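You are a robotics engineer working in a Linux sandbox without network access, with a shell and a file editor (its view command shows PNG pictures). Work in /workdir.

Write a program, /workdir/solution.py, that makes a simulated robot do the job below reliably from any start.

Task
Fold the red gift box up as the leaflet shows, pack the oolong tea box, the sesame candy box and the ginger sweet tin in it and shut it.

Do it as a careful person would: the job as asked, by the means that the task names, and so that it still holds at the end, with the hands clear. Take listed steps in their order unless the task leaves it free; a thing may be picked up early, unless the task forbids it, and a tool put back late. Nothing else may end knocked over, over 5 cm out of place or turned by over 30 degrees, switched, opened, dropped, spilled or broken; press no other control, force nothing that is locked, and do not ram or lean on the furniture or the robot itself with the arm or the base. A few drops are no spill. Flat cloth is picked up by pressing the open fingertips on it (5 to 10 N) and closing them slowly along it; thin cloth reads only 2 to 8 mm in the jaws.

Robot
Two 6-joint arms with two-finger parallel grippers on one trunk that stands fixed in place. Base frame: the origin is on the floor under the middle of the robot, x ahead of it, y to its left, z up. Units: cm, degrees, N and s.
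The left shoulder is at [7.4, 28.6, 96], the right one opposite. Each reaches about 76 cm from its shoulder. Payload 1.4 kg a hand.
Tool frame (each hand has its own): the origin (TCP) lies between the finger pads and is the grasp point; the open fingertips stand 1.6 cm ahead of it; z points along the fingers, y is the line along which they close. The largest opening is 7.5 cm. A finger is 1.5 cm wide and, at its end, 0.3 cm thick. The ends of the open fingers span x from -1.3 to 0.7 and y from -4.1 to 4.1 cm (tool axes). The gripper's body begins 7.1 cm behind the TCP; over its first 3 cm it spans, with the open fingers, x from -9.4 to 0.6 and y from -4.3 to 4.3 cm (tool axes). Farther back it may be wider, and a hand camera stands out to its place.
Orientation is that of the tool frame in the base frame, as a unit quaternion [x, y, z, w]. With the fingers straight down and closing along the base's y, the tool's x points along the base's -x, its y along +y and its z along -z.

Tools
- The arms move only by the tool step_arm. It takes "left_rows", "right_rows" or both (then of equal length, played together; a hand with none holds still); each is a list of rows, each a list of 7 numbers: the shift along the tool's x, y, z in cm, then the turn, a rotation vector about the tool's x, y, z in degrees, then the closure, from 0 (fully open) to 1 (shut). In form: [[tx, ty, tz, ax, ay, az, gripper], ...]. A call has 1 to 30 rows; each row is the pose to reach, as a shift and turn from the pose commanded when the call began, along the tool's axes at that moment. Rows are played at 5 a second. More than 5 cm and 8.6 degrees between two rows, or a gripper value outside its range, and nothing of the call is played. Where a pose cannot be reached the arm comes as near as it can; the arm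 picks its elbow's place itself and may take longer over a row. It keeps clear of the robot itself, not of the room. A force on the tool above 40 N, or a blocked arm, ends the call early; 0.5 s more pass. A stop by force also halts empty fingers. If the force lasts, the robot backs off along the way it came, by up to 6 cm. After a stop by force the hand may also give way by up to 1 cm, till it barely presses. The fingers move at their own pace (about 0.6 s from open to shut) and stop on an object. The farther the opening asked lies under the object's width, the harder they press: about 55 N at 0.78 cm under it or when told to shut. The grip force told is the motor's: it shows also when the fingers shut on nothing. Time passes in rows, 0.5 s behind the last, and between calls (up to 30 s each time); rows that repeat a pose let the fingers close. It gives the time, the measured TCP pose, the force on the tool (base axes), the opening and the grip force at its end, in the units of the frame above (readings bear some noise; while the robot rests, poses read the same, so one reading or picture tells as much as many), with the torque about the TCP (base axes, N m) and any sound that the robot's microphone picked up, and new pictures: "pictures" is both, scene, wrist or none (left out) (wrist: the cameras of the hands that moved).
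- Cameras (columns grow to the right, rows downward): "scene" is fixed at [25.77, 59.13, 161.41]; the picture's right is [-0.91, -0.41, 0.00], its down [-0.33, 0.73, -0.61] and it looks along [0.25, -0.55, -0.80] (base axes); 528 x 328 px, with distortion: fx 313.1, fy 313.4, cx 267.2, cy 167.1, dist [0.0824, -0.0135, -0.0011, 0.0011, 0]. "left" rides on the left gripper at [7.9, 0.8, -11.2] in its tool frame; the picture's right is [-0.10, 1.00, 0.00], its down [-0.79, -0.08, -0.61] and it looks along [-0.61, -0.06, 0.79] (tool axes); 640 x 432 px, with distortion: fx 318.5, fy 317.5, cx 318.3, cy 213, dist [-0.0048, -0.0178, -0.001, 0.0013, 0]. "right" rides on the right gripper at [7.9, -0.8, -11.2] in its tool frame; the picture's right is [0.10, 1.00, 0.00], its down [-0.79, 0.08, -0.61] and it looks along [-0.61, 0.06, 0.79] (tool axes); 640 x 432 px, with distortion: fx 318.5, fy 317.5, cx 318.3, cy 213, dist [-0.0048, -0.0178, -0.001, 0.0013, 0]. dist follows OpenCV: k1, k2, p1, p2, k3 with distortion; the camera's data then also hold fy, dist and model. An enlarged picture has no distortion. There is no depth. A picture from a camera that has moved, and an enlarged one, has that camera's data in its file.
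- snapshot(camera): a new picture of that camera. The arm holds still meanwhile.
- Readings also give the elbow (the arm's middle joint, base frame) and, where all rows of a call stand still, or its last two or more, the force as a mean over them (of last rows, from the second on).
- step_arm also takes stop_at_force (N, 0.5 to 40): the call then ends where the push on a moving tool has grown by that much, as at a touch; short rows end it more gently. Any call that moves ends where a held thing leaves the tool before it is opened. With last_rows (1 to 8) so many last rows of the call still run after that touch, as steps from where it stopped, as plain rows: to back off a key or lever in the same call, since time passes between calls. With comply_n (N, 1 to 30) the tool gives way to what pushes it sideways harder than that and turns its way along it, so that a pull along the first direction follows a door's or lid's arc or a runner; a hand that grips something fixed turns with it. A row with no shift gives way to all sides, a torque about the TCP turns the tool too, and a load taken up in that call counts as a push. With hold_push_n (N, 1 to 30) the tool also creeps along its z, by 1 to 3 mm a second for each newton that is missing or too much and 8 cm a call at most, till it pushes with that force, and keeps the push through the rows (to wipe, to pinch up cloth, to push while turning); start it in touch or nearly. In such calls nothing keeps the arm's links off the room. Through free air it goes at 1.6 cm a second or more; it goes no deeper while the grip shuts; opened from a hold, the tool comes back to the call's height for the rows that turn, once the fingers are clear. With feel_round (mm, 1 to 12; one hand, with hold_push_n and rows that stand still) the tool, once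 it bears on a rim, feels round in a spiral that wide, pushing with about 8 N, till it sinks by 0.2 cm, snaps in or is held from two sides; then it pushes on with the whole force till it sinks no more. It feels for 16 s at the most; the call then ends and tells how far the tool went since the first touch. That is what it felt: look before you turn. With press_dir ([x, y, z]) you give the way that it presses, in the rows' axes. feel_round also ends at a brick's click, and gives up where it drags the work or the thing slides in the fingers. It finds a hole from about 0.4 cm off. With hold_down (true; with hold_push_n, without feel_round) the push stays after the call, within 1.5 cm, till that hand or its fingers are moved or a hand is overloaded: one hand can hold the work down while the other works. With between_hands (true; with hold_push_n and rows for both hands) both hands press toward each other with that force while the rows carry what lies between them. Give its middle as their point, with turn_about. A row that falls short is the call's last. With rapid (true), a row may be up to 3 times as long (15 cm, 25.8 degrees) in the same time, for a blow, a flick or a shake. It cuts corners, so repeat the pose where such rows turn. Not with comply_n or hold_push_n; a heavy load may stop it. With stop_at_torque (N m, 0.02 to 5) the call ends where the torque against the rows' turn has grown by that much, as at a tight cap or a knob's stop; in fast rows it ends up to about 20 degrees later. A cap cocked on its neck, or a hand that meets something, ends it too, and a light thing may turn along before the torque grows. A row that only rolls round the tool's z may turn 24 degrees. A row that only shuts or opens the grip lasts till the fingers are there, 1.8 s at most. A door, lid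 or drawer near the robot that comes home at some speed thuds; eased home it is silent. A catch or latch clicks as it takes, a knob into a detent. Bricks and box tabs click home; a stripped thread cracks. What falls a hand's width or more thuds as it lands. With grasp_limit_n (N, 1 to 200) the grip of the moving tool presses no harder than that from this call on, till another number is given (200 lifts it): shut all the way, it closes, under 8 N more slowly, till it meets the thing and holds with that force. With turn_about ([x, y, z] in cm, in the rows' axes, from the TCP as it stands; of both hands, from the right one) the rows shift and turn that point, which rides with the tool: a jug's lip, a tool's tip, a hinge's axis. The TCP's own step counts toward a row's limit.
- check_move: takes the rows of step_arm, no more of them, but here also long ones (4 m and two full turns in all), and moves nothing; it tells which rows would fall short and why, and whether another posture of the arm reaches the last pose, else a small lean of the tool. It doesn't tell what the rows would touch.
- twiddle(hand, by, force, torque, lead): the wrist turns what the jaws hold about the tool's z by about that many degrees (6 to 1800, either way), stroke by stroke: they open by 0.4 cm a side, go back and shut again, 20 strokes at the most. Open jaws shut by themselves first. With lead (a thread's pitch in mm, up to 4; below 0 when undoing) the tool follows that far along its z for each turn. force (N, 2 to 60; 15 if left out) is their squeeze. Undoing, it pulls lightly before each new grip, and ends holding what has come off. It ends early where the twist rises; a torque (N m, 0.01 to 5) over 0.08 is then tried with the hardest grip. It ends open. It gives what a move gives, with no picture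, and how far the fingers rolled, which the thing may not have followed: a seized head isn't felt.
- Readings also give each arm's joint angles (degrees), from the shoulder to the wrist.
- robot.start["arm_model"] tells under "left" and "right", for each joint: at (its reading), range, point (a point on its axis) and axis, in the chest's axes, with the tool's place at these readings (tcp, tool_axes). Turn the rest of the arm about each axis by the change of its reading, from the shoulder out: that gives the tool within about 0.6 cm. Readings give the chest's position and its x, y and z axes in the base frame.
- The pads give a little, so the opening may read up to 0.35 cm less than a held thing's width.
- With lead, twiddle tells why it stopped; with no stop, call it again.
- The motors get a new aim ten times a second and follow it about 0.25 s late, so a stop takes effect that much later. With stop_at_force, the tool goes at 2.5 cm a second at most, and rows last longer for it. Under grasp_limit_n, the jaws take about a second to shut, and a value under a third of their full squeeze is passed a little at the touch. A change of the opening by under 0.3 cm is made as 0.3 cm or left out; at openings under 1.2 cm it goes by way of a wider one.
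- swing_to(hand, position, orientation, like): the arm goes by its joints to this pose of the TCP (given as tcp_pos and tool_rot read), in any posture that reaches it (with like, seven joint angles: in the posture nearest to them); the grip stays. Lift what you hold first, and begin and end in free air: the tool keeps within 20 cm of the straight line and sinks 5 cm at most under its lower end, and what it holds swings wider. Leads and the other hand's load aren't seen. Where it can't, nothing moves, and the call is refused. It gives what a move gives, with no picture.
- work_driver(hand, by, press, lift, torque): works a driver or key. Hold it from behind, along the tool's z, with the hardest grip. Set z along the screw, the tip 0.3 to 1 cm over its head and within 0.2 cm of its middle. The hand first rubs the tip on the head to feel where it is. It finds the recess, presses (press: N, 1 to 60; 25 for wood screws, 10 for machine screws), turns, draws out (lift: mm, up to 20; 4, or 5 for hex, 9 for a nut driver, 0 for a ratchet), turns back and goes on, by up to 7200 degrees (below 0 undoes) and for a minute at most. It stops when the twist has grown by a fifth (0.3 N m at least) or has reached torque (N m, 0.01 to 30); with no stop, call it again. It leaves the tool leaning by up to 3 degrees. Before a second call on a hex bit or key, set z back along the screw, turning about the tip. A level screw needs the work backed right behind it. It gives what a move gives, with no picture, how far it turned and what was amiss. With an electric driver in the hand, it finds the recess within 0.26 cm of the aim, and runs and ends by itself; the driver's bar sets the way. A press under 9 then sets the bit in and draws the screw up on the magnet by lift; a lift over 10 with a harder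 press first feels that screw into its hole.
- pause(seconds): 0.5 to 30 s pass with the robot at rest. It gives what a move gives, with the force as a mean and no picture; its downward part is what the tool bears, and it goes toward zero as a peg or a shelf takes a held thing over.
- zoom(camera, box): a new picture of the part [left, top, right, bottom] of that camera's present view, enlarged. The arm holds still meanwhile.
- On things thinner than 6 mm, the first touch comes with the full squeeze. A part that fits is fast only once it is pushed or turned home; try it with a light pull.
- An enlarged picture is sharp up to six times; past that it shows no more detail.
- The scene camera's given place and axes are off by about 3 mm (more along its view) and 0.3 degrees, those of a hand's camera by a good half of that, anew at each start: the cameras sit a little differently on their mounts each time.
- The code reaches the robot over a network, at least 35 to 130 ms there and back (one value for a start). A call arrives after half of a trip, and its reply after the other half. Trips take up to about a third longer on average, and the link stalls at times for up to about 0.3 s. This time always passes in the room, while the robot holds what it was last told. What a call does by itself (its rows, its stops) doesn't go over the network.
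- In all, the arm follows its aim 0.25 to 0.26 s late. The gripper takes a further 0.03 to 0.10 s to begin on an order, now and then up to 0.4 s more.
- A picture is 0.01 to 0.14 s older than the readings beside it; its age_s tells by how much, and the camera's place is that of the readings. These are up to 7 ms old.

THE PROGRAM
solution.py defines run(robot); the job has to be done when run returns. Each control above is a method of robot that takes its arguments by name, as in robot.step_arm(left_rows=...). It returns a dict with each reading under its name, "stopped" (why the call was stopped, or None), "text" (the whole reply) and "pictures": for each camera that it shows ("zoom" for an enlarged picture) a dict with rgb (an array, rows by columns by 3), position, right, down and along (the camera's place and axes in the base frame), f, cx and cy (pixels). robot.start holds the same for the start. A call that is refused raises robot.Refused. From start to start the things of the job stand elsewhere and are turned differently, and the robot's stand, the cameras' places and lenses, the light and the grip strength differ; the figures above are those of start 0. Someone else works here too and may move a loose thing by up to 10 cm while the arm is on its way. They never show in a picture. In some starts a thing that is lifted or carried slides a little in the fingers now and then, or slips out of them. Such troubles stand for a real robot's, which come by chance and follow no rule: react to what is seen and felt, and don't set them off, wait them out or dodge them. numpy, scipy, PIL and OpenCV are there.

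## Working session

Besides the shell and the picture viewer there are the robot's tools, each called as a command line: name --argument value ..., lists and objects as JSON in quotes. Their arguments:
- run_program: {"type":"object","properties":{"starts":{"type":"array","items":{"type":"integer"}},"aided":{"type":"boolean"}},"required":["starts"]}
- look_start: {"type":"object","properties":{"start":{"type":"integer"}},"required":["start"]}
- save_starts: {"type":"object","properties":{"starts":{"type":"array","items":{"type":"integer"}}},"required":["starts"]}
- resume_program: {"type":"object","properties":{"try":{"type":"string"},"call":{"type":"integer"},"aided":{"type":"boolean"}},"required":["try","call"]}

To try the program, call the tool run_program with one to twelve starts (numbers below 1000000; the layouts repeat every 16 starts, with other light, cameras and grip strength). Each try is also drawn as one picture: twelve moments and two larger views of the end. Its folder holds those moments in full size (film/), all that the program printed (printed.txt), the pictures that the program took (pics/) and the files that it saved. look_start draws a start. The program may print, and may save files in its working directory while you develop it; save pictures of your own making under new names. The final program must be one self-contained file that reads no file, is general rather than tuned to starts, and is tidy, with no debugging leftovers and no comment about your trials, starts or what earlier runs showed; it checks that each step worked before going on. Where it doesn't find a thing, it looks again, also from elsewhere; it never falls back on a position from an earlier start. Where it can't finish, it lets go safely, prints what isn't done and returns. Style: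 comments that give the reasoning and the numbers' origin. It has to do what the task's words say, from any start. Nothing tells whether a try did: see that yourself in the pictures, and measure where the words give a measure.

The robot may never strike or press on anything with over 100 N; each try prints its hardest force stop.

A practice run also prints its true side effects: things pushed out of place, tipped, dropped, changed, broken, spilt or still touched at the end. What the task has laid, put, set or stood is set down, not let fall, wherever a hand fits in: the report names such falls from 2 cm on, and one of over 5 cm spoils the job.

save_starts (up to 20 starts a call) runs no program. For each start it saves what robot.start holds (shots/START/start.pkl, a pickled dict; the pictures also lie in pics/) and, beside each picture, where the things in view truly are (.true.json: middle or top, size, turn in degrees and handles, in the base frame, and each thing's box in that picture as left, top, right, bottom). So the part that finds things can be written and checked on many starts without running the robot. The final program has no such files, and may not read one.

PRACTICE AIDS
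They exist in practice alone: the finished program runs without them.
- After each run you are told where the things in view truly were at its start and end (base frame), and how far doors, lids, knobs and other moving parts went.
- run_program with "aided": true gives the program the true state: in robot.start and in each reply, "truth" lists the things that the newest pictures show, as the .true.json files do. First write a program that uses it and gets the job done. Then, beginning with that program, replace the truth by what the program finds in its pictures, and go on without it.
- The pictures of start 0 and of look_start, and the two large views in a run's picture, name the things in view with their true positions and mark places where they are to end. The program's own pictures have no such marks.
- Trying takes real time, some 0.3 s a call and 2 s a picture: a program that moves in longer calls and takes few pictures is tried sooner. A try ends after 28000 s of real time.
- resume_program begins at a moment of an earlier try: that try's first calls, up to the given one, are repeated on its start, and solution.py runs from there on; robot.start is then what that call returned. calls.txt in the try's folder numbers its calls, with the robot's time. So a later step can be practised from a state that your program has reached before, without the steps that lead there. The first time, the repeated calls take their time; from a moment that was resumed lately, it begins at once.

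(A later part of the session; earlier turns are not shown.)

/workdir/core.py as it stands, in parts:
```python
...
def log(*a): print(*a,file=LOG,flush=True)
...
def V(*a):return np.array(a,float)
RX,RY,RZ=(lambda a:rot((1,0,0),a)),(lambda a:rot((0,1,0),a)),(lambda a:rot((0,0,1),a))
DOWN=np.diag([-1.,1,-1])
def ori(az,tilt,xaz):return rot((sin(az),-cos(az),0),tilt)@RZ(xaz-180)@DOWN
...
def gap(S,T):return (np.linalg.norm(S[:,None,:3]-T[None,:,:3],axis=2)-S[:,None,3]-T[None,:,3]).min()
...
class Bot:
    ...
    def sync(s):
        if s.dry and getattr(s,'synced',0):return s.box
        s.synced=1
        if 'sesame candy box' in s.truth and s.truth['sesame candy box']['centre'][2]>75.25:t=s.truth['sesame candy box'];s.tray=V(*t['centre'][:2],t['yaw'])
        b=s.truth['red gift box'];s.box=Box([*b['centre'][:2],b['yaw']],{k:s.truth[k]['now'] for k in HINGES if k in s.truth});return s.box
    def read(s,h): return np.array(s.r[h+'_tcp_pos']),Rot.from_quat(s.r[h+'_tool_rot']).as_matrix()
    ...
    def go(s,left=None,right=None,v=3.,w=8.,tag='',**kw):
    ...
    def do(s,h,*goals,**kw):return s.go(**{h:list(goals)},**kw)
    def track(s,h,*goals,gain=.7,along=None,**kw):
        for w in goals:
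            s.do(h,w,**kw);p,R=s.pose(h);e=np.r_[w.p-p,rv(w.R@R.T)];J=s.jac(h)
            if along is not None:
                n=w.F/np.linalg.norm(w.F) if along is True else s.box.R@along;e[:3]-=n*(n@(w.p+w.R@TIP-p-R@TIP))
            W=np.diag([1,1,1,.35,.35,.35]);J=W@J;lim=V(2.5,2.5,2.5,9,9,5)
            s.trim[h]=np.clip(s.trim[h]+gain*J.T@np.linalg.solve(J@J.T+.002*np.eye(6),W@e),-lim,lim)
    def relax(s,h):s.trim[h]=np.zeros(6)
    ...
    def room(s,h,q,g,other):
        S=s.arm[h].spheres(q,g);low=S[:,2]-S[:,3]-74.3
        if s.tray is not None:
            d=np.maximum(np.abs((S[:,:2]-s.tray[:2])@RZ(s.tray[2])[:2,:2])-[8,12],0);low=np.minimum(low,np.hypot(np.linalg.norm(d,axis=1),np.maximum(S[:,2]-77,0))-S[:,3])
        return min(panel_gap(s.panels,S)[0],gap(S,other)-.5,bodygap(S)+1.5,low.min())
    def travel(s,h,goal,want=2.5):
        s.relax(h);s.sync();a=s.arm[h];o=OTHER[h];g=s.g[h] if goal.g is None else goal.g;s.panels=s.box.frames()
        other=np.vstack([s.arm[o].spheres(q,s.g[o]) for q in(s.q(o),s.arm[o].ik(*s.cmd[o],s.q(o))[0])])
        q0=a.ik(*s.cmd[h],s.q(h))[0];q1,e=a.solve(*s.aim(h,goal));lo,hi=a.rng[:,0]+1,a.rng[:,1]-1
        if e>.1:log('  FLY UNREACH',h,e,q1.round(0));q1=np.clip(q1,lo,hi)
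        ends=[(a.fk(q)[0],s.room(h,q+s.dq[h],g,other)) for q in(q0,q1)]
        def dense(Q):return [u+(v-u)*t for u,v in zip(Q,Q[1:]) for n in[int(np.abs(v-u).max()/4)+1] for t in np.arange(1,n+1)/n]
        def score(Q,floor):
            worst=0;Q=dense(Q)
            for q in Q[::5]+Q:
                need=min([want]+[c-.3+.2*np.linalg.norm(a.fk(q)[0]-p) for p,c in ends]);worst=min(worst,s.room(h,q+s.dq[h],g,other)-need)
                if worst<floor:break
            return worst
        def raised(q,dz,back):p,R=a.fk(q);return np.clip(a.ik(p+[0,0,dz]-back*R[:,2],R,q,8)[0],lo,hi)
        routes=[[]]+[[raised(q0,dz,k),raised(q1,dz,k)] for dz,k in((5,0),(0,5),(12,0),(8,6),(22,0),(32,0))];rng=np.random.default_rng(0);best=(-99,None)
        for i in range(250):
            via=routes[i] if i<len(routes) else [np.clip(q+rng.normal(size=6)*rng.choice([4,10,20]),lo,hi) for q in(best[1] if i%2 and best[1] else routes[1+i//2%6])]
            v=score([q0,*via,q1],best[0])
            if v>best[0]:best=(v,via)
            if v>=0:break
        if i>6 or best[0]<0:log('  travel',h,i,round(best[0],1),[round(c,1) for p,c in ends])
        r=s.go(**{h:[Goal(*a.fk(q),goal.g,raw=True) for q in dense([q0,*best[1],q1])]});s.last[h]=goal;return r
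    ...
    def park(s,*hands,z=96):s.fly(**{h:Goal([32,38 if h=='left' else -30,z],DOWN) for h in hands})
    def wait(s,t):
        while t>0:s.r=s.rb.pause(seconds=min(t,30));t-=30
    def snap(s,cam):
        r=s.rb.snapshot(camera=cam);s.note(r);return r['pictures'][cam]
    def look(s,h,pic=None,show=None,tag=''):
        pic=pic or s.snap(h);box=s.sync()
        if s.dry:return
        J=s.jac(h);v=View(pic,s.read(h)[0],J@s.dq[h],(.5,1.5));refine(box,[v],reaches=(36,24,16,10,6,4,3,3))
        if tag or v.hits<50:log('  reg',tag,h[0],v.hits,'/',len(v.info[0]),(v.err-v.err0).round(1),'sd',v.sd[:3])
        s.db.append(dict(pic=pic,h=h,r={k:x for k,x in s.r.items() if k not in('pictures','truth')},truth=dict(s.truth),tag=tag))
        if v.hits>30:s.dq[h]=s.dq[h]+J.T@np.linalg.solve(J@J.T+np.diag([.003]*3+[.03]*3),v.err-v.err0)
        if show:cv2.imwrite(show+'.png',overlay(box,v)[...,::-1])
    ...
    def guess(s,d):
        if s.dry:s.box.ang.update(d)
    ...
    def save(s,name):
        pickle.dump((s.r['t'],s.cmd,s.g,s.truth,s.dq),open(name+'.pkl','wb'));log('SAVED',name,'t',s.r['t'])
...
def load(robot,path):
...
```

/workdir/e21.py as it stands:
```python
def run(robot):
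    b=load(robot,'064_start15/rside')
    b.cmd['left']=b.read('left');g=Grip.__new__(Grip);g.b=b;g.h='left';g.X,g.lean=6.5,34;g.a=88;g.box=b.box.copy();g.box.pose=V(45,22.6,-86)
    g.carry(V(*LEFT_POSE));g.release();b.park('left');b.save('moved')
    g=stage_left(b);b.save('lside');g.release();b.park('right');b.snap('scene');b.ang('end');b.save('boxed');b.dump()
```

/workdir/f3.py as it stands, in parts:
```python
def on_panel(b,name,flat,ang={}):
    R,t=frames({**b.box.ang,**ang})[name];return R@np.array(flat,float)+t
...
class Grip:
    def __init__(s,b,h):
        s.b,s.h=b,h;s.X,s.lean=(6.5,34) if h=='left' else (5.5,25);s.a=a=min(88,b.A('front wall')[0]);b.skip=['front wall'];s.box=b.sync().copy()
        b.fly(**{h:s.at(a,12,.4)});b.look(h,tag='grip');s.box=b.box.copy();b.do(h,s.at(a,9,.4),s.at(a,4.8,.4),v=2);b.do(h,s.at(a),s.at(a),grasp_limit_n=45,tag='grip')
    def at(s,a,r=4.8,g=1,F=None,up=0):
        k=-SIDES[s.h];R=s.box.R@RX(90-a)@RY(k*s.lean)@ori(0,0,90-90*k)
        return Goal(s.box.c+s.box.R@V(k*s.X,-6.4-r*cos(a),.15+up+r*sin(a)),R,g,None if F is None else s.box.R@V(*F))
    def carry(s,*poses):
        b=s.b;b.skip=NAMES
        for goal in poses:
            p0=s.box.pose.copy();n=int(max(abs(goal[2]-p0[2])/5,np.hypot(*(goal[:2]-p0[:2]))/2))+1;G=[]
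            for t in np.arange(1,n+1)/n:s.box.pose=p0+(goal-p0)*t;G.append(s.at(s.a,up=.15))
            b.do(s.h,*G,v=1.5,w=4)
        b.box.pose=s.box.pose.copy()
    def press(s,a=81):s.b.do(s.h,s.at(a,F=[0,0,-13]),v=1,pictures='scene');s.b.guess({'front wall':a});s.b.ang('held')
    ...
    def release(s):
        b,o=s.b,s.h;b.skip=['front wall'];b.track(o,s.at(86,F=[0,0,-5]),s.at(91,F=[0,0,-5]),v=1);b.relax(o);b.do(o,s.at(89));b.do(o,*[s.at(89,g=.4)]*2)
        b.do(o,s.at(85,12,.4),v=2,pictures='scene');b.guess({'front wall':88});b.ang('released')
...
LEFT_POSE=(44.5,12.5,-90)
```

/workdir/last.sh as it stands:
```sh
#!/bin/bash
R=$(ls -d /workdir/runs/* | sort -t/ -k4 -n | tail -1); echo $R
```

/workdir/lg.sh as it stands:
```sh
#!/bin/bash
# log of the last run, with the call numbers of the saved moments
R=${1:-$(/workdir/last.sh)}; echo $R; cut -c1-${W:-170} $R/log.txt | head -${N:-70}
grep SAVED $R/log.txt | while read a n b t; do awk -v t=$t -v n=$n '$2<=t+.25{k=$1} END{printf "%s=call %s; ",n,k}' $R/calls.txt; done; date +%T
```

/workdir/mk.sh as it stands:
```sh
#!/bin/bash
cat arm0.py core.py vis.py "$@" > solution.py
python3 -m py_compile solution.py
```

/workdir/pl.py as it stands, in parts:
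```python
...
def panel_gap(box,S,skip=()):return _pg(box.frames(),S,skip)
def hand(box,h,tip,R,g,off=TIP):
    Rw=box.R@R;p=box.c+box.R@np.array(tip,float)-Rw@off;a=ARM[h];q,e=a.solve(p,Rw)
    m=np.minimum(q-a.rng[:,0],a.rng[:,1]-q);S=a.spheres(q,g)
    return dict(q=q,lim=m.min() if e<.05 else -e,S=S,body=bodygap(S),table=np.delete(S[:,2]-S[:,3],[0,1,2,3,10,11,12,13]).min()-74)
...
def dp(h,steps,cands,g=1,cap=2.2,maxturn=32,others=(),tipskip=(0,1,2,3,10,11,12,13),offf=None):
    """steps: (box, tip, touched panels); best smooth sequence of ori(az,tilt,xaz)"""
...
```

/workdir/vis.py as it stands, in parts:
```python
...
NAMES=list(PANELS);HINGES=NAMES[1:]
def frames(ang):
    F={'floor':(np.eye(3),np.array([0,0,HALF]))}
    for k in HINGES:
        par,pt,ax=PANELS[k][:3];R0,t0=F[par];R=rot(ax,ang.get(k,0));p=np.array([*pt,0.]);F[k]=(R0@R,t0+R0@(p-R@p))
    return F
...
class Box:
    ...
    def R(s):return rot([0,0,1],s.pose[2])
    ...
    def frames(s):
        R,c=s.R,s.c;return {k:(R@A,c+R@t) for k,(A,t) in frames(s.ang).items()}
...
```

```bash
cd /workdir; sed -i 's/s.at(91,F=\[0,0,-5\]),v=1);b.relax(o);b.do(o,s.at(89));b.do(o,\*\[s.at(89,g=.4)\]\*2)/s.at(88,F=[0,0,-5]),v=1);b.relax(o);b.do(o,s.at(87));b.do(o,*[s.at(87,g=.4)]*2)/' f3.py; sed -i 's/lo,hi=a.rng\[:,0\]+1,a.rng\[:,1\]-1$/lo,hi=a.rng[:,0]+5,a.rng[:,1]-5/' core.py; ./mk.sh f1.py f2.py f3.py f4.py e21.py; grep -c "rng\[:,0\]+5" core.py
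```

```text
1
```

resume_program --try "064_start15" --call 327 --aided true

```text
start 15: the program ran to its end; ended at 753 s after 148 calls; force stops 0; side effects: none; picture: runs/067_start15/film.png
truly, at the start (base frame, cm): red gift box middle [48.7, 10.7, 74.1], turned 4.0 degrees; oolong tea box middle [50.7, -26.3, 75.5], turned 30.0 degrees; red gift box inside top [48.7, 11.1, 74.3], turned 4.0 degrees; sesame candy box middle [46.9, -19.7, 75.3], turned 30.0 degrees; ginger sweet tin middle [43.0, -12.9, 75.3], turned 30.0 degrees; red gift box left wall top middle [31.3, 9.5, 74.1], turned to 0.0 degrees (shut 90.0, open 0.0); red gift box left outer wall middle [35.0, 9.7, 74.1], turned to 0.0 degrees (shut 90.0, open 0.0); red gift box left inner wall middle [27.6, 9.2, 74.1], turned to 0.0 degrees (shut 90.0, open 0.0); red gift box left back ear middle [35.2, 19.4, 74.1], turned to 0.0 degrees (shut 90.0, open 0.0); red gift box left front ear middle [36.6, 0.1, 74.1], turned to -0.0 degrees (shut 90.0, open 0.0); red gift box left lid wing middle [35.6, 29.3, 74.1], turned to 0.0 degrees (shut 90.0, open 0.0); red gift box back wall middle [48.0, 20.5, 74.1], turned to -0.0 degrees (shut 90.0, open 0.0); red gift box front wall middle [49.4, 1.0, 74.1], turned to 0.0 degrees (shut 90.0, open 0.0); red gift box lid middle [47.3, 30.1, 74.1], turned to 0.0 degrees (shut 90.0, open 0.0); red gift box right outer wall middle [62.4, 11.7, 74.1], turned to 0.0 degrees (shut 90.0, open 0.0); red gift box right back ear middle [60.9, 21.3, 74.1], turned to 0.0 degrees (shut 90.0, open 0.0)
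truly, at the end (base frame, cm): red gift box middle [44.6, 12.5, 74.1], turned -91.0 degrees; oolong tea box middle [50.7, -26.2, 75.5], turned 30.0 degrees; red gift box inside top [45.0, 12.5, 74.3], turned -91.0 degrees; sesame candy box middle [46.9, -19.6, 75.3], turned 30.0 degrees; ginger sweet tin middle [43.8, -10.8, 75.3], turned 38.0 degrees; red gift box left lid wing middle [50.3, 24.2, 87.2], turned to -1.1 degrees (shut 90.0, open 0.0); red gift box left wall top middle [44.8, 22.5, 81.0], turned to 79.5 degrees (shut 90.0, open 0.0); red gift box left front ear middle [41.3, 22.5, 77.4], turned to 89.6 degrees (shut 90.0, open 0.0); red gift box left outer wall middle [44.8, 22.8, 77.6], turned to 89.7 degrees (shut 90.0, open 0.0); red gift box left inner wall middle [44.7, 22.1, 77.7], turned to 99.8 degrees (shut 90.0, open 0.0); gift tray middle [46.9, -19.6, 74.7], turned 30.0 degrees; red gift box tuck flap middle [48.4, 12.4, 96.2], turned to 3.4 degrees (shut 90.0, open 0.0); red gift box front wall middle [38.2, 12.6, 77.5], turned to 90.3 degrees (shut 90.0, open 0.0); red gift box lid middle [50.1, 12.4, 87.1], turned to 9.9 degrees (shut 90.0, open 0.0); red gift box right lid wing middle [50.0, 0.7, 87.2], turned to -0.4 degrees (shut 90.0, open 0.0); red gift box back wall middle [51.1, 12.4, 77.6], turned to 89.4 degrees (shut 90.0, open 0.0)
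truly, parts that move: red gift box left wall top turns from 90 (shut) to 0 (open) degrees: 0 at the start, 0 to 80.4 on the way, 79.5 at the end; red gift box left outer wall turns from 90 (shut) to 0 (open) degrees: 0 at the start, 0 to 90.4 on the way, 89.7 at the end; red gift box left inner wall turns from 90 (shut) to 0 (open) degrees: 0 at the start, 0 to 131.3 on the way, 99.8 at the end; red gift box left back ear turns from 90 (shut) to 0 (open) degrees: 0 at the start, -19.3 to 154.1 on the way, 89.6 at the end; red gift box left front ear turns from 90 (shut) to 0 (open) degrees: -0 at the start, -19.5 to 150.7 on the way, 89.6 at the end; red gift box left lid wing turns from 90 (shut) to 0 (open) degrees: 0 at the start, -1.1 to 0 on the way, -1.1 at the end; red gift box back wall turns from 90 (shut) to 0 (open) degrees: -0 at the start, -0 to 89.4 on the way, 89.4 at the end; red gift box front wall turns from 90 (shut) to 0 (open) degrees: 0 at the start, 0 to 90.9 on the way, 90.3 at the end
```

```bash
cd /workdir; W=170 N=200 ./lg.sh | grep -v "  reg"
```

```text
/workdir/runs/067_start15
resume 527.2 527.2
   BOX released 535.0 [44.4, 12.8, 74.1] -90.0 0 Lbackear=-19 Lfrontear=-20 back=88 front=88 lid=11 ~Router=90 ~Rbackear=90 tuckflap=3 Rfrontear=90 Rwalltop=89 ~Rinner=90
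SAVED moved t 538.8
grip t 548.5 r tip [ 4.93 -6.4   3.52] F [-2.  1.  1.] w 0.22
   BOX held 550.7 [44.7, 12.7, 74.3] -90.0 1 ~Lbackear=-19 Lfrontear=-20 back=88 front=88 lid=11 Router=90 Rbackear=90 ~tuckflap=3 Rfrontear=90 Rwalltop=89 Rinner=90
  ear 16 [15, 88] [-14.6    5.81   3.42] [-0. -1.  1. -3. -1.  1.]
  ear 60 [52, 88] [-12.85   2.89   3.57] [-0. -1.  1. -4.  1.  3.]
  ear 104 [99, 88] [-9.7   2.78  4.07] [ 0. -1.  0. -2.  1.  2.]
  ear 148 [152, 89] [-6.67  3.63  4.42] [ 0. -0. -0.  0.  1.  1.]
left back ear [92, 89]
  ear 16 [9, 88] [-14.81  -5.84   4.34] [-0.  0.  0.  1. -0.  1.]
  ear 60 [60, 88] [-12.7   -2.87   4.46] [-0.  1. -0.  0.  0.  1.]
  ear 104 [115, 88] [-9.33 -2.52  4.25] [-0.  1. -1. -1.  1.  1.]
  ear 148 [150, 88] [-6.88 -3.57  4.35] [-0. -1. -0. -2.  1.  1.]
left front ear [90, 88]
   BOX stand 652.0 [44.7, 12.7, 74.2] -90.0 0 ~Lbackear=92 Lfrontear=90 back=89 front=90 ~lid=11 Router=90 ~Rbackear=90 ~tuckflap=3 Rfrontear=90 Rwalltop=89 Rinner=91
SAVED lears t 652.0
pushed [0, 0, 0] [-24.9  -2.4   0. ] [-10.   1.   4.] [0. 0. 0. 0. 0. 0.]
30 [0, 15, 15] [-23.59  -2.12   3.34] [-7.  3.  3.] [-0.5 -0.5  0.3 -0.8 -1.2  0.4]
45 [4, 21, 38] [-20.26  -2.25   4.41] [-4.  3.  2.] [ 1.4 -0.8  1.6 -4.3  4.   2.7]
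66 [6, 22, 47] [-19.26  -2.1    5.19] [-2.  2. -1.] [ 1.4 -0.5  0.5 -3.2  3.4  2.4]
90 [13, 22, 54] [-17.73  -2.01   6.25] [-3. -3.  0.] [-0.3 -0.8 -0.7 -1.   1.2  0.7]
98 [13, 24, 62] [-16.99  -2.05   6.26] [-4. -4.  1.] [-0.1 -0.6 -0.8 -1.   0.6  0.8]
set [0, 11, 35] [-25.77  -2.34   8.43] [ 0.  2. -1.] [0. 0. 0. 0. 0. 0.]
SAVED leftlift t 687.8
in [0, 11, 35] [91, 89, 90, 92] [-21.71  -2.01   2.37] [ 0. -0. -0. -1. -1.  1.]
fold [18, 22, 61] [91, 89, 90, 92] [-16.85  -1.95   6.09] [ 1. -1.  1. -1. -2.  2.]
rise [58, 23, 74] [91, 89, 90, 92] [-11.21  -1.99   8.14] [ 1. -1.  1. -0. -1.  1.]
up [90, 22, 76] [91, 89, 90, 92] [-6.35 -1.87  7.15] [ 0.  0. -1. -1.  1.  1.]
down [84, 20, 108] [91, 89, 89, 90] [-6.96  0.4   5.01] [-1.  1.  0.  1.  2. -0.]
  STOP  stopped in row 3 (left hand): the held thing left the tool; the commanded pose is now the measured one
again t 717.2 r tip [ 4.8  -6.73  3.26] F [-2.  2. 13.] w 0.22
shut [90, 40, 128] [91, 89] [-10.04   1.58   2.7 ] [-0. -3.  2.] 1.8
shut [90, 44, 127] [91, 89] [-10.06   1.58   2.69] [-2. -3.  2.] 1.61
shut [90, 46, 126] [91, 89] [-10.08   1.59   2.7 ] [-1. -3.  2.] 1.49
shut [90, 49, 125] [91, 89] [-10.15   1.59   2.68] [-1. -2.  1.] 1.37
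    731.2 ['heard: click, click']
F 15 [90, 80, 100] [90, 89] [-10.49   1.44   2.06] [ -1. -10.  28.] 0.96
   BOX side 737.0 [44.9, 12.0, 74.2] -92.0 0 Lwalltop=80 Louter=90 Linner=100 Lbackear=90 Lfrontear=90 ~back=89 front=90 ~lid=9 Router=90 ~Rbackear=90 ~tuckflap=3 Rfronte
SAVED lside t 741.0
   BOX released 746.8 [44.6, 12.5, 74.1] -91.0 0 Lwalltop=80 ~Louter=90 ~Linner=100 ~Lbackear=90 Lfrontear=90 back=89 front=90 lid=10 Router=90 ~Rbackear=90 tuckflap=3 Rf
   BOX end 753.0 [44.6, 12.5, 74.1] -91.0 0 Lwalltop=80 Louter=90 Linner=100 Lbackear=90 Lfrontear=90 ~back=89 front=90 lid=10 ~Router=90 ~Rbackear=90 tuckflap=3 ~Rfronte
SAVED boxed t 753.0
moved=call 334; lears=call 394; leftlift=call 422; lside=call 468; boxed=call 475; 19:15:12
```

```bash
cd /workdir
cat > p12.py <<'E'
from pl import *
A={'front wall':88,'back wall':89,'lid':11,'tuck flap':3}
for s in('left','right'):
    for k in('front ear','back ear','outer wall','wall top','inner wall'):A[s+' '+k]=90
pose=(44.5,12.5,-90)
for h in('left','right'):
    s=-SIDES[h];o=OTHER[h];name=h+' lid wing';k=-SIDES[o];X,lean=(6.5,34) if o=='left' else (5.5,25)
    O=hand(Box(pose,A),o,V(k*X,-6.57,4.95),RX(2)@RY(k*lean)@ori(0,0,90-90*k),1,V(0,0,0));steps=[]
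    for e in(-15,0,30,60,90,120,150):
        box=Box(pose,{**A,name:max(e,0),'lid':np.interp(e,[0,20,90,150],[11,20,11,2])});R,t=frames({**box.ang,name:e})[name];steps.append((box,R@V(s*13.3,17.9,-.6)+t,[name]))
    C=[(90+s*a,t,270+s*x) for a in(20,40,60,75,90,105) for t in(35,50,65,80) for x in(-60,-30,0,30,60,90)]
    dp(h,steps,C,others=[O],maxturn=36)
E
time python3 p12.py
```

```text
left (15, 80, 270) 2.0 (15, 65, 270) 1.4 (15, 65, 270) 2.2 (30, 65, 270) 2.2 (50, 65, 300) 2.2 (50, 65, 300) 2.2 (50, 65, 300) 2.2
right (180, 65, 270) 2.2 (180, 65, 270) 2.0 (165, 65, 270) 2.2 (150, 65, 270) 2.2 (130, 65, 240) 2.2 (130, 65, 240) 2.2 (130, 65, 240) 2.2
real	0m15.919s
user	0m15.723s
sys	0m0.119s
```

```bash
cd /workdir; cat > p13.py <<'E'
from pl import *
A={'front wall':88,'back wall':88,'lid':11,'tuck flap':3}
for s in('left','right'):
    for k in('front ear','back ear','outer wall','wall top','inner wall'):A[s+' '+k]=90
h='left';o='right'
for pose in((44.5,12.5,-90),(44.5,8,-80),(47,12.5,-75)):
  for hl in(25,38):
    O=hand(Box(pose,A),o,V(6,-6.57,4.95),RX(2)@RY(hl)@ori(0,0,0),1,V(0,0,0))
    for X,lean in((-4,20),(-5,35),(-5,50)):
        out=[]
        for L,T in((99,3),(85,35),(70,70),(58,100),(50,130),(65,100),(80,75)):
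            box=Box(pose,{**A,'lid':L-88,'tuck flap':T});R,t=frames(box.ang)['tuck flap'];H=hand(box,h,R@V(X,29.8,0)+t,RX(L+T-90)@RY(-lean)@DOWN,1,V(0,0,0))
            out.append('%.0f/%.0f/%.1f/%.1f/%.0f'%(H['lim'],H['q'][2],panel_gap(box,H['S'],['tuck flap'])[0],gap(H['S'],O['S']),H['body']))
        print(pose,hl,X,lean,*out)
E
python3 p13.py
```

```text
(44.5, 12.5, -90) 25 -4 20 26/76/2.3/2.7/27 44/98/2.3/1.0/26 41/120/2.3/-1.8/23 36/133/2.2/-0.1/16 -1/135/1.2/1.8/6 31/140/2.2/-1.4/12 36/139/2.3/-2.2/17
(44.5, 12.5, -90) 25 -5 35 31/82/2.4/4.8/26 38/102/2.4/3.5/25 36/123/2.4/1.5/23 33/135/2.4/2.0/16 -1/137/1.0/3.1/7 29/142/2.4/1.3/12 33/142/2.4/0.7/16
(44.5, 12.5, -90) 25 -5 50 33/86/2.6/6.1/26 33/103/2.6/5.5/25 32/121/2.6/3.5/23 30/132/2.5/3.7/17 1/133/1.7/4.8/9 30/139/2.5/3.3/13 31/140/2.6/3.1/16
(44.5, 12.5, -90) 38 -4 20 26/76/2.3/4.9/27 44/98/2.3/3.9/26 41/120/2.3/2.4/23 36/133/2.2/3.3/16 -1/135/1.2/3.2/6 31/140/2.2/2.2/12 36/139/2.3/2.0/17
(44.5, 12.5, -90) 38 -5 35 31/82/2.4/7.8/26 38/102/2.4/6.8/25 36/123/2.4/5.5/23 33/135/2.4/5.6/16 -1/137/1.0/4.7/7 29/142/2.4/4.5/12 33/142/2.4/5.0/16
(44.5, 12.5, -90) 38 -5 50 33/86/2.6/10.0/26 33/103/2.6/9.1/25 32/121/2.6/7.7/23 30/132/2.5/7.7/17 1/133/1.7/6.5/9 30/139/2.5/6.9/13 31/140/2.6/7.5/16
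(44.5, 8, -80) 25 -4 20 30/76/2.3/3.3/26 55/96/2.3/2.0/25 52/116/2.3/-0.4/23 42/129/2.2/-0.0/15 2/131/1.5/1.8/6 35/135/2.2/-0.5/12 41/134/2.3/-0.7/17
(44.5, 8, -80) 25 -5 35 42/89/2.4/5.9/25 54/106/2.4/4.7/24 47/124/2.4/2.6/22 39/136/2.4/2.6/15 -1/137/0.9/3.1/6 28/142/2.4/2.3/11 33/142/2.4/2.6/15
(44.5, 8, -80) 25 -5 50 46/99/2.6/6.9/24 52/113/2.6/6.9/24 45/128/2.6/5.0/21 36/137/2.6/4.7/14 -1/137/1.1/4.7/7 24/143/2.5/4.6/11 31/144/2.6/5.1/15
(44.5, 8, -80) 38 -4 20 30/76/2.3/6.2/26 55/96/2.3/5.2/25 52/116/2.3/3.8/23 42/129/2.2/3.7/15 2/131/1.5/3.3/6 35/135/2.2/2.2/12 41/134/2.3/3.5/17
(44.5, 8, -80) 38 -5 35 42/89/2.4/9.3/25 54/106/2.4/8.4/24 47/124/2.4/6.9/22 39/136/2.4/5.6/15 -1/137/0.9/4.7/6 28/142/2.4/4.5/11 33/142/2.4/6.8/15
(44.5, 8, -80) 38 -5 50 46/99/2.6/10.9/24 52/113/2.6/10.7/24 45/128/2.6/9.3/21 36/137/2.6/7.7/14 -1/137/1.1/6.5/7 24/143/2.5/6.9/11 31/144/2.6/8.8/15
(47, 12.5, -75) 25 -4 20 29/74/2.3/3.6/27 55/95/2.3/2.3/26 51/115/2.3/0.1/25 42/128/2.2/0.2/17 2/130/1.5/1.8/7 35/135/2.2/-0.0/13 42/133/2.3/-0.2/17
(47, 12.5, -75) 25 -5 35 41/87/2.4/6.4/26 53/105/2.4/5.1/26 46/123/2.4/3.1/23 39/135/2.4/2.9/15 -1/136/1.1/3.1/7 28/141/2.4/2.7/12 34/141/2.4/3.1/16
(47, 12.5, -75) 25 -5 50 45/96/2.6/7.2/25 50/111/2.6/7.3/25 44/126/2.6/5.4/22 37/135/2.6/5.1/15 -1/135/1.4/4.7/8 25/141/2.5/5.0/12 32/143/2.6/5.6/15
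(47, 12.5, -75) 38 -4 20 29/74/2.3/6.6/27 55/95/2.3/5.7/26 51/115/2.3/4.2/25 42/128/2.2/3.7/17 2/130/1.5/3.3/7 35/135/2.2/2.2/13 42/133/2.3/3.9/17
(47, 12.5, -75) 38 -5 35 41/87/2.4/9.8/26 53/105/2.4/8.8/26 46/123/2.4/7.3/23 39/135/2.4/5.6/15 -1/136/1.1/4.7/7 28/141/2.4/4.5/12 34/141/2.4/6.8/16
(47, 12.5, -75) 38 -5 50 45/96/2.6/11.1/25 50/111/2.6/11.2/25 44/126/2.6/9.7/22 37/135/2.6/7.7/15 -1/135/1.4/6.5/8 25/141/2.5/6.9/12 32/143/2.6/8.8/15
```

```bash
cd /workdir
cat > p14.py <<'E'
from pl import *
A={'front wall':89,'back wall':89,'left lid wing':90,'right lid wing':90}
for s in('left','right'):
    for k in('front ear','back ear','outer wall','wall top','inner wall'):A[s+' '+k]=90
pose=(44.5,12.5,-90)
def st(L,T,k,P):
    box=Box(pose,{**A,'lid':L-89,'tuck flap':T});R,t=frames(box.ang)[k];return box,R@V(*P)+t,[k]
dp('right',[st(L,T,'tuck flap',(2,30,-.5)) for L,T in((92,55),(95,85),(98,112),(120,114),(140,114),(156,110))],[(a,t,x) for a in(90,110,130,150) for t in(10,25,40,55,65) for x in range(0,360,30)],maxturn=25)
dp('left',[st(L,T,'lid',(-2,18.8,-.5)) for L,T in((110,114),(130,114),(156,110),(179,90))],[(a,t,x) for a in(-40,-20,0,20,40) for t in(25,40,55,65) for x in range(0,360,30)],maxturn=25)
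E
time python3 p14.py
```

```text
right (110, 25, 60) 2.2 (110, 25, 60) 2.2 (90, 25, 60) 2.2 (90, 25, 60) 2.2 (90, 40, 60) 2.2 (90, 25, 60) 0.8
left (0, 25, 270) 1.2 (0, 25, 270) 2.2 (0, 25, 270) 2.2 (0, 25, 270) 2.2
real	0m27.150s
user	0m27.109s
sys	0m0.079s
```

```bash
cd /workdir; cat >> p14.py <<'E'
for az,xr,l in((115,0,(-10,40,250)),(125,330,(-10,45,220)),(115,20,(0,45,270)),(135,290,(-15,45,270))):
    out=[]
    for L,T,t in((92,55,25),(110,114,28),(135,114,40),(156,110,50)):
        box,tip,k=st(L,T,'tuck flap',(2,30,-.5));H=hand(box,'right',tip,ori(az,t,xr),1);b2,tip,k=st(max(L,110),T,'lid',(-2,18.8,-.5));O=hand(b2,'left',tip,ori(*l),1);body=np.r_[2:10,12:50]
        out.append('R%.0f/%.0f/%.1f/%.0f L%.0f/%.0f/%.1f g%.1f |'%(H['lim'],H['q'][2],panel_gap(box,H['S'][body])[0],H['body'],O['lim'],O['q'][2],panel_gap(b2,O['S'][body])[0],gap(H['S'],O['S'])))
    print(az,xr,l,*out)
E
sed -i 's/^dp(/#dp(/' p14.py; python3 p14.py
```

```text
115 0 (-10, 40, 250) R-3/28/0.3/23 L9/43/0.5 g5.9 | R35/52/2.3/17 L9/43/0.5 g3.1 | R67/87/1.8/10 L18/59/1.3 g7.2 | R60/104/1.4/5 L24/68/1.6 g7.9 |
125 330 (-10, 45, 220) R-3/27/0.1/23 L11/49/0.2 g7.0 | R35/51/2.1/18 L11/49/0.2 g5.0 | R71/90/1.4/9 L19/63/1.3 g6.3 | R66/109/0.9/3 L25/71/1.6 g7.6 |
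115 20 (0, 45, 270) R-2/27/0.5/22 L27/63/0.0 g6.8 | R38/58/2.3/15 L27/63/0.0 g5.3 | R62/90/1.8/9 L34/75/0.7 g6.6 | R59/105/1.5/3 L39/81/1.1 g7.8 |
135 290 (-15, 45, 270) R-3/27/0.0/21 L-4/18/2.4 g10.4 | R38/55/1.5/15 L-4/18/2.5 g7.8 | R75/94/0.4/7 L8/48/1.1 g7.8 | R62/113/-0.2/1 L15/58/1.3 g8.1 |
```

```bash
cd /workdir; python3 - <<'E'
s=open('p14.py').read()
s=s[:s.index('for az,xr,l')]+'''
for pose in((44.5,12.5,-90),(42,12,-90),(42,12,-100)):
  for az,xr,l in((120,10,(10,35,280)),(120,30,(15,30,300))):
    out=[]
    for L,T,t in((92,55,38),(110,114,38),(135,114,42),(156,110,48)):
        box,tip,k=st(L,T,'tuck flap',(2,30,-.5));H=hand(box,'right',tip,ori(az,t,xr),1);b2,tip,k=st(max(L,110),T,'lid',(-2,18.8,-.5));O=hand(b2,'left',tip,RX(-np.interp(L,[110,150],[14,0]))@ori(*l),1);body=np.r_[2:10,12:50]
        out.append('R%.0f/%.0f/%.1f/%.0f L%.0f/%.0f/%.1f g%.1f |'%(H['lim'],H['q'][2],panel_gap(box,H['S'][body])[0],H['body'],O['lim'],O['q'][2],panel_gap(b2,O['S'][body])[0],gap(H['S'],O['S'])))
    print(pose,xr,*out)
'''
open('p14.py','w').write(s)
E
python3 p14.py
```

```text
(44.5, 12.5, -90) 10 R42/55/0.5/23 L11/45/0.3 g3.7 | R59/78/2.4/16 L11/45/0.3 g3.8 | R69/94/1.7/10 L34/76/0.9 g4.0 | R65/106/1.2/5 L48/90/1.3 g5.0 |
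(44.5, 12.5, -90) 30 R46/63/0.5/21 L14/52/0.2 g1.2 | R50/83/2.5/13 L14/52/0.2 g4.4 | R52/98/1.8/8 L36/80/0.9 g4.9 | R52/108/1.3/3 L50/93/1.4 g6.2 |
(42, 12, -90) 10 R46/65/0.5/21 L19/61/0.3 g3.7 | R61/84/2.4/14 L19/61/0.3 g3.8 | R67/99/1.7/8 L39/85/0.9 g4.0 | R63/110/1.2/3 L52/98/1.3 g5.0 |
(42, 12, -90) 30 R48/71/0.5/19 L21/66/0.2 g1.2 | R52/88/2.5/12 L21/66/0.2 g4.4 | R54/102/1.8/6 L41/89/0.9 g4.9 | R54/112/1.3/1 L53/101/1.4 g6.2 |
(42, 12, -100) 10 R40/58/0.5/21 L4/41/0.3 g3.7 | R54/76/2.4/14 L4/41/0.3 g3.3 | R60/89/1.7/8 L28/73/0.9 g4.0 | R55/99/1.2/3 L41/88/1.3 g5.0 |
(42, 12, -100) 30 R43/64/0.5/19 L9/49/0.2 g1.2 | R56/80/2.5/12 L9/49/0.2 g3.6 | R59/92/1.8/7 L31/78/0.9 g4.9 | R54/101/1.3/1 L44/92/1.4 g6.2 |
```

```bash
cd /workdir; cat > f5.py <<'E'
def tuck(b):
    h='left';b.skip=['tuck flap'];a0,l0,t0=b.A('back wall','lid','tuck flap');O=V(0,0,0)
    def P(L,T,r=4.1,g=1):return b.at(on_panel(b,'tuck flap',[-4-.7*(r-4.1),25.72+r,0],{'lid':L-a0,'tuck flap':T}),RX(L+T-90)@RY(-35)@DOWN,g,O)
    rep=lambda t:log(t,b.A('back wall','lid','tuck flap'),b.trim[h].round(0),b.r[h+'_width'])
    L0=a0+l0;b.travel(h,P(L0,t0,11,.4));b.look(h,tag='tuck');b.track(h,P(L0,t0,8.5,.4),P(L0,t0,4.1,.4),v=2);b.do(h,P(L0,t0),P(L0,t0),grasp_limit_n=45);rep('pinched')
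    for A in(((94,15),(90,27),(86,40)),((82,53),(78,66),(74,79)),((70,90),(67,100))):
        b.track(h,*[P(*x) for x in A],v=1.5);b.snap('scene');rep(A[-1])
    b.wait(25);b.relax(h);b.do(h,P(75,80),P(84,62),P(88,55),v=1.5);b.do(h,*[P(88,55,g=.55)]*2);b.do(h,P(88,55,10,.55),v=2,pictures='both');b.guess({'lid':2,'tuck flap':55});rep('free');b.sync()
def wing(b,h):
    s=-SIDES[h];name=h+' lid wing';b.skip=[name];l0=b.A('lid')[0]
    def G(e,F=0,up=0,r=4.1):
        I=lambda x,y:np.interp(e,x,y);R=ori(90+s*I([0,60,90],[84,60,40]),65,270-s*I([60,90],[0,30]));ang={name:e,'lid':l0+I([0,20,80,150],[0,7,0,-8])}
        return b.at(on_panel(b,name,[s*(9.18+r),17.9,-.6],ang)-up*R[:,2],R,1,F=F*frames({**b.box.ang,**ang})[name][0][:,2])
    rep=lambda e:log('  wing',e,b.A(name,'lid','back wall'),b.tip(h),b.trim[h].round(0))
    b.travel(h,G(-15,r=9));b.look(h,tag=name);b.do(h,G(-20,r=7),G(-25),v=2)
    for A in np.array_split(np.arange(148,-8,-11)[::-1],4):b.track(h,*[G(x,3) for x in A],v=1.5);b.snap(h);rep(A[-1])
    e=148
    for i in range(3):
        got=b.A(name)[0]
        if got>=148 or got<100 or b.dry:break
        e+=min(15,150-got);b.track(h,G(e,3),v=1);b.snap(h);rep(e)
    b.wait(25);b.relax(h);b.do(h,*[G(x) for x in np.arange(e-12,60,-12)],G(60),v=1.5);b.do(h,G(60,up=5),pictures='both');b.guess({name:89});rep('free');b.sync();b.skip=[]
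def shut(b):
    b.skip=NAMES;a0,l0,t0=b.A('back wall','lid','tuck flap');L0=a0+l0
    def Rt(L,T,N=0,dn=0,r=4.3):
        ang={'lid':L-a0,'tuck flap':T};A=frames({**b.box.ang,**ang})['tuck flap'][0]
        return b.at(on_panel(b,'tuck flap',[2,25.72+r,-.45-dn],ang),ori(120,np.interp(L,[90,110,156],[32,38,48]),10),1,F=A@V(0,.2*N*(L<125),N))
    def Lf(L,N=0,dn=0,r=5.5):
        ang={'lid':L-a0};A=frames({**b.box.ang,**ang})['lid'][0]
        return b.at(on_panel(b,'lid',[-2,13.25+r,-.5-dn],ang),RX(-np.interp(L,[110,150],[14,0]))@ori(10,35,280),1,F=N*A[:,2])
    def rep(t):b.snap('scene');log(t,b.A('back wall','lid','tuck flap','left lid wing','right lid wing','front wall'),b.truth['red gift box']['centre'],b.truth['red gift box']['yaw'],b.tip('right'),b.tip('left'))
    b.travel('right',Rt(L0,t0,dn=4));b.look('right',tag='shut');b.do('right',Rt(L0,t0,dn=1),v=2)
    for A in(((L0,t0,2),(L0+1,t0+12,4),(L0+2,t0+24,5),(L0+4,t0+36,6)),((98,104,6),(102,114,6),(108,116,6))):
        b.track('right',*[Rt(*x) for x in A],v=1);rep(A[-1])
    b.guess({'lid':20,'tuck flap':114});b.travel('left',Lf(108,dn=3));b.look('left',tag='lid');b.do('left',Lf(108),Lf(108,2),v=1.5);b.save('both')
    for L in(116,124,132,140,146,152,157):
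        b.go(left=[Lf(L,np.interp(L,[110,145],[3,6]))],right=[Rt(L,116,6.5)],v=1);rep(L)
    b.go(left=[Lf(160,9)],right=[Rt(160,104,3)],v=1);b.relax('right');b.do('right',Rt(160,100,dn=1),Rt(150,90,dn=4),v=1.5);rep('out')
    for L,N in((166,11),(172,13),(178,15),(181,18)):b.do('left',Lf(L,N),v=1);rep(L)
    b.save('pressed');b.wait(20);b.do('left',Lf(178),Lf(170,dn=3),v=1.5);rep('free');b.wait(20);rep('later')
E
cat > e22.py <<'E'
def run(robot):
    b=load(robot,'067_start15/boxed')
    g=Grip(b,'right',38);g.press(88);tuck(b);b.save('tuck');wing(b,'left');g.release();b.park('right')
    g=Grip(b,'left');g.press(87);wing(b,'right');g.release();b.park('left');b.save('wings');shut(b);b.park('left','right');b.snap('scene');b.ang('end')
E
sed -i "s/def __init__(s,b,h):\$/def __init__(s,b,h,lean=25):/; s/(6.5,34) if h=='left' else (5.5,25)/(6.5,34) if h=='left' else (5.5,lean)/" f3.py
./mk.sh f1.py f2.py f3.py f4.py f5.py e22.py; FROM=067_start15/boxed python3 fake.py 15
```

```text
call 14 ['left'] elbow 99 lim 35 arms 5.4 body 18.2 0.6 lid/6 b.track(h,*[P(*x) for x in A],v=1.5);b.snap('scene');rep(A[-1])
call 17 ['left'] elbow 99 lim 33 arms 4.3 body 14.6 -0.7 lid/6 b.wait(25);b.relax(h);b.do(h,P(75,80),P(84,62),P(88,55),v=1.5);b.do(h,
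call 22 ['left'] elbow 17 lim 2 arms 22.6 body 17.2 9.0  b.travel(h,G(-15,r=9));b.look(h,tag=name);b.do(h,G(-20,r=7),G(-25),v=2
call 23 ['left'] elbow 18 lim 0 arms 22.4 body 18.0 9.0  for A in np.array_split(np.arange(148,-8,-11)[::-1],4):b.track(h,*[G(x
call 41 ['right'] elbow 97 lim 66 arms 18.4 body 8.4 0.2 tuck flap/5 b,o=s.b,s.h;b.skip=['front wall'];b.track(o,s.at(86,F=[0,0,-5]),s.at(8
call 48 ['left'] elbow 99 lim 38 arms 40.1 body 9.1 -0.7 tuck flap/30 b.fly(**{h:s.at(a,12,.4)});b.look(h,tag='grip');s.box=b.box.copy();b.d
call 50 ['left'] elbow 99 lim 38 arms 41.8 body 7.1 -0.5 tuck flap/5 def press(s,a=81):s.b.do(s.h,s.at(a,F=[0,0,-13]),v=1,pictures='scene')
call 74 ['left'] elbow 99 lim 39 arms 17.1 body 8.7 0.0 tuck flap/30 b.do(o,s.at(85,12,.4),v=2,pictures='scene');b.guess({'front wall':88})
call 87 ['left'] elbow 24 lim 2 arms 3.8 body 21.5 2.8 lid/0 b.guess({'lid':20,'tuck flap':114});b.travel('left',Lf(108,dn=3));b.lo
call 100 ['left'] elbow 92 lim 48 arms 6.6 body 10.3 0.6 left lid wing/3 for L,N in((166,11),(172,13),(178,15),(181,18)):b.do('left',Lf(L,N),v=
  FLY UNREACH left 5.033943381728081 [-18.  89.   6.  88.  27. -32.]
  UNREACH  left 0 [54.38 26.88 85.76] e 0.66 [-13.  82.  20.  88.  25. -24.]
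  FLY UNREACH right 2.0223087828987305 [ 50.  67.   2.  80. 102. -53.]
  FLY UNREACH left 1.4743344243398533 [ 5. 80.  8. 88. 54. 18.]
 dry run ok
```

```bash
cd /workdir; sed -i "s/def __init__(s,b,h,lean=25):\$/def __init__(s,b,h,wide=0):/; s/(6.5,34) if h=='left' else (5.5,lean)/(4.5,47) if wide else (6.5,34) if h=='left' else (5.5,25)/" f3.py
sed -i "s/\[84,60,40\]/[84 if s>0 else 74,60,40]/; s/b.travel(h,G(-15,r=9));b.look(h,tag=name);b.do(h,G(-20,r=7),G(-25),v=2)/b.travel(h,G(-10,r=8.5));b.look(h,tag=name);b.do(h,G(-14,r=7),G(-20),v=2)/; s/RX(-np.interp(L,\[110,150\],\[14,0\]))@ori(10,35,280)/RX(-np.interp(L,[110,150],[10,0]))@ori(10,35,280)/" f5.py
cat > e22.py <<'E'
def run(robot):
    b=load(robot,'067_start15/boxed')
    g=Grip(b,'right',1);g.carry(V(42.5,12.5,-82));g.press(88);tuck(b);b.save('tuck');wing(b,'left');g.release();b.park('right')
    g=Grip(b,'left',1);g.carry(V(42.5,11,-90));g.press(87);wing(b,'right');g.release();b.park('left');b.save('wings');shut(b);b.park('left','right');b.snap('scene');b.ang('end')
E
./mk.sh f1.py f2.py f3.py f4.py f5.py e22.py; FROM=067_start15/boxed python3 fake.py 15
```

```text
call 16 ['left'] elbow 99 lim 29 arms 6.6 body 13.3 -0.8 lid/6 b.track(h,*[P(*x) for x in A],v=1.5);b.snap('scene');rep(A[-1])
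call 18 ['left'] elbow 99 lim 28 arms 6.5 body 12.8 -0.7 lid/6 b.wait(25);b.relax(h);b.do(h,P(75,80),P(84,62),P(88,55),v=1.5);b.do(h,
call 42 ['right'] elbow 99 lim 55 arms 18.6 body 7.5 0.3 tuck flap/5 b,o=s.b,s.h;b.skip=['front wall'];b.track(o,s.at(86,F=[0,0,-5]),s.at(8
call 49 ['left'] elbow 99 lim 39 arms 38.4 body 6.1 -0.4 tuck flap/30 b.fly(**{h:s.at(a,12,.4)});b.look(h,tag='grip');s.box=b.box.copy();b.d
call 51 ['left'] elbow 99 lim 41 arms 39.7 body 6.6 -1.5 tuck flap/5 b.do(s.h,*G,v=1.5,w=4)
call 52 ['left'] elbow 99 lim 43 arms 40.0 body 4.9 0.3 left lid wing/5 def press(s,a=81):s.b.do(s.h,s.at(a,F=[0,0,-13]),v=1,pictures='scene')
 dry run ok
```

```bash
cd /workdir; cat > e22.py <<'E'
def run(robot):
    b=load(robot,'067_start15/boxed')
    g=Grip(b,'left');g.carry(V(43,12,-90));g.press(86);wing(b,'right');g.release();b.park('left');b.save('rwing')
    g=Grip(b,'right',1);g.press(88);wing(b,'left');b.save('lwing');tuck(b);g.release();b.park('right','left');b.save('wings');shut(b);b.park('left','right');b.snap('scene');b.ang('end')
E
./mk.sh f1.py f2.py f3.py f4.py f5.py e22.py; FROM=067_start15/boxed python3 fake.py 15
```

```text
call 2 ['left'] elbow 99 lim 38 arms 38.6 body 9.1 -0.0 tuck flap/30 b.fly(**{h:s.at(a,12,.4)});b.look(h,tag='grip');s.box=b.box.copy();b.d
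call 4 ['left'] elbow 99 lim 40 arms 39.3 body 7.8 0.6 tuck flap/5 b.do(s.h,*G,v=1.5,w=4)
call 5 ['left'] elbow 99 lim 42 arms 39.7 body 5.1 0.3 tuck flap/5 def press(s,a=81):s.b.do(s.h,s.at(a,F=[0,0,-13]),v=1,pictures='scene')
call 26 ['left'] elbow 99 lim 42 arms 18.0 body 6.8 0.5 tuck flap/5 b,o=s.b,s.h;b.skip=['front wall'];b.track(o,s.at(86,F=[0,0,-5]),s.at(8
call 29 ['left'] elbow 99 lim 42 arms 17.0 body 7.0 0.3 tuck flap/30 b.do(o,s.at(85,12,.4),v=2,pictures='scene');b.guess({'front wall':88})
call 65 ['left'] elbow 99 lim 33 arms 6.3 body 14.2 -0.9 lid/6 b.track(h,*[P(*x) for x in A],v=1.5);b.snap('scene');rep(A[-1])
call 67 ['left'] elbow 99 lim 32 arms 6.2 body 13.6 -0.7 lid/6 b.wait(25);b.relax(h);b.do(h,P(75,80),P(84,62),P(88,55),v=1.5);b.do(h,
call 102 ['left'] elbow 13 lim 5 arms 7.7 body 17.5 5.0 lid/3 g=Grip(b,'right',1);g.press(88);wing(b,'left');b.save('lwing');tuck(b)
  FLY UNREACH right 0.5421293564353208 [ 51.  57.  19.  72. 102. -53.]
  UNREACH  left 39 [ 49.52  42.41 118.8 ] e 1.21 [-15.  38.   6.  88.  89. -14.]
 dry run ok
```

```bash
cd /workdir; sed -i "s/g=Grip(b,'left');g.carry(V(43/g=Grip(b,'left',1);g.carry(V(43/" e22.py; sed -i "s/bodygap(S)+1.5,low.min())/bodygap(S)+1.5,low.min(),q[2]\/6-1.5)/" core.py; ./mk.sh f1.py f2.py f3.py f4.py f5.py e22.py; FROM=067_start15/boxed python3 fake.py 15 | cut -c1-80
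```

```text
call 35 ['right'] elbow 99 lim 59 arms 25.1 body 5.8 -0.2 right lid wing/5 def p
call 65 ['left'] elbow 99 lim 33 arms 6.3 body 14.2 -0.9 lid/6 b.track(h,*[P(*x)
call 67 ['left'] elbow 99 lim 32 arms 6.2 body 13.6 -0.7 lid/6 b.wait(25);b.rela
  FLY UNREACH right 0.5421293564353208 [ 51.  57.  19.  72. 102. -53.]
 dry run ok
```

resume_program --try "067_start15" --call 475 --aided true

```text
start 15: the program ran to its end; ended at 1036 s after 145 calls; force stops 0; side effects: none; picture: runs/068_start15/film.png
truly, at the start (base frame, cm): red gift box middle [48.7, 10.7, 74.1], turned 4.0 degrees; oolong tea box middle [50.7, -26.3, 75.5], turned 30.0 degrees; red gift box inside top [48.7, 11.1, 74.3], turned 4.0 degrees; sesame candy box middle [46.9, -19.7, 75.3], turned 30.0 degrees; ginger sweet tin middle [43.0, -12.9, 75.3], turned 30.0 degrees; red gift box left wall top middle [31.3, 9.5, 74.1], turned to 0.0 degrees (shut 90.0, open 0.0); red gift box left outer wall middle [35.0, 9.7, 74.1], turned to 0.0 degrees (shut 90.0, open 0.0); red gift box left inner wall middle [27.6, 9.2, 74.1], turned to 0.0 degrees (shut 90.0, open 0.0); red gift box left back ear middle [35.2, 19.4, 74.1], turned to 0.0 degrees (shut 90.0, open 0.0); red gift box left front ear middle [36.6, 0.1, 74.1], turned to -0.0 degrees (shut 90.0, open 0.0); red gift box left lid wing middle [35.6, 29.3, 74.1], turned to 0.0 degrees (shut 90.0, open 0.0); red gift box back wall middle [48.0, 20.5, 74.1], turned to -0.0 degrees (shut 90.0, open 0.0); red gift box front wall middle [49.4, 1.0, 74.1], turned to 0.0 degrees (shut 90.0, open 0.0); red gift box lid middle [47.3, 30.1, 74.1], turned to 0.0 degrees (shut 90.0, open 0.0); red gift box right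 outer wall middle [62.4, 11.7, 74.1], turned to 0.0 degrees (shut 90.0, open 0.0); red gift box right back ear middle [60.9, 21.3, 74.1], turned to 0.0 degrees (shut 90.0, open 0.0)
truly, at the end (base frame, cm): red gift box middle [34.5, 11.2, 74.1], turned -68.0 degrees; oolong tea box middle [50.7, -26.2, 75.5], turned 30.0 degrees; sesame candy box middle [46.9, -19.6, 75.3], turned 30.0 degrees; ginger sweet tin middle [43.8, -10.8, 75.3], turned 38.0 degrees; red gift box left lid wing middle [33.8, 20.8, 87.0], turned to 90.0 degrees (shut 90.0, open 0.0); red gift box left wall top middle [30.7, 20.4, 81.0], turned to 79.2 degrees (shut 90.0, open 0.0); red gift box left outer wall middle [30.6, 20.7, 77.6], turned to 89.7 degrees (shut 90.0, open 0.0); red gift box left inner wall middle [30.9, 20.1, 77.7], turned to 100.1 degrees (shut 90.0, open 0.0); red gift box tuck flap middle [36.3, 11.9, 94.1], turned to 69.4 degrees (shut 90.0, open 0.0); red gift box lid middle [39.7, 13.3, 87.2], turned to 5.4 degrees (shut 90.0, open 0.0); gift tray middle [46.9, -19.6, 74.7], turned 30.0 degrees; red gift box back wall middle [40.4, 13.6, 77.6], turned to 91.0 degrees (shut 90.0, open 0.0); red gift box front wall middle [28.6, 8.7, 77.5], turned to 89.4 degrees (shut 90.0, open 0.0); red gift box right lid wing middle [42.6, 2.3, 87.1], turned to 37.4 degrees (shut 90.0, open 0.0); red gift box right wall top middle [38.4, 1.9, 80.9], turned to 92.7 degrees (shut 90.0, open 0.0); red gift box right front ear middle [35.1, 0.5, 77.4], turned to 89.6 degrees (shut 90.0, open 0.0)
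truly, parts that move: red gift box left wall top turns from 90 (shut) to 0 (open) degrees: 0 at the start, 0 to 80.4 on the way, 79.2 at the end; red gift box left outer wall turns from 90 (shut) to 0 (open) degrees: 0 at the start, 0 to 90.4 on the way, 89.7 at the end; red gift box left inner wall turns from 90 (shut) to 0 (open) degrees: 0 at the start, 0 to 131.3 on the way, 100.1 at the end; red gift box left back ear turns from 90 (shut) to 0 (open) degrees: 0 at the start, -19.3 to 154.1 on the way, 89.6 at the end; red gift box left front ear turns from 90 (shut) to 0 (open) degrees: -0 at the start, -19.5 to 150.7 on the way, 89.6 at the end; red gift box left lid wing turns from 90 (shut) to 0 (open) degrees: 0 at the start, -1.1 to 150.5 on the way, 90 at the end; red gift box back wall turns from 90 (shut) to 0 (open) degrees: -0 at the start, -0 to 91.1 on the way, 91 at the end; red gift box front wall turns from 90 (shut) to 0 (open) degrees: 0 at the start, 0 to 91.1 on the way, 89.4 at the end
```

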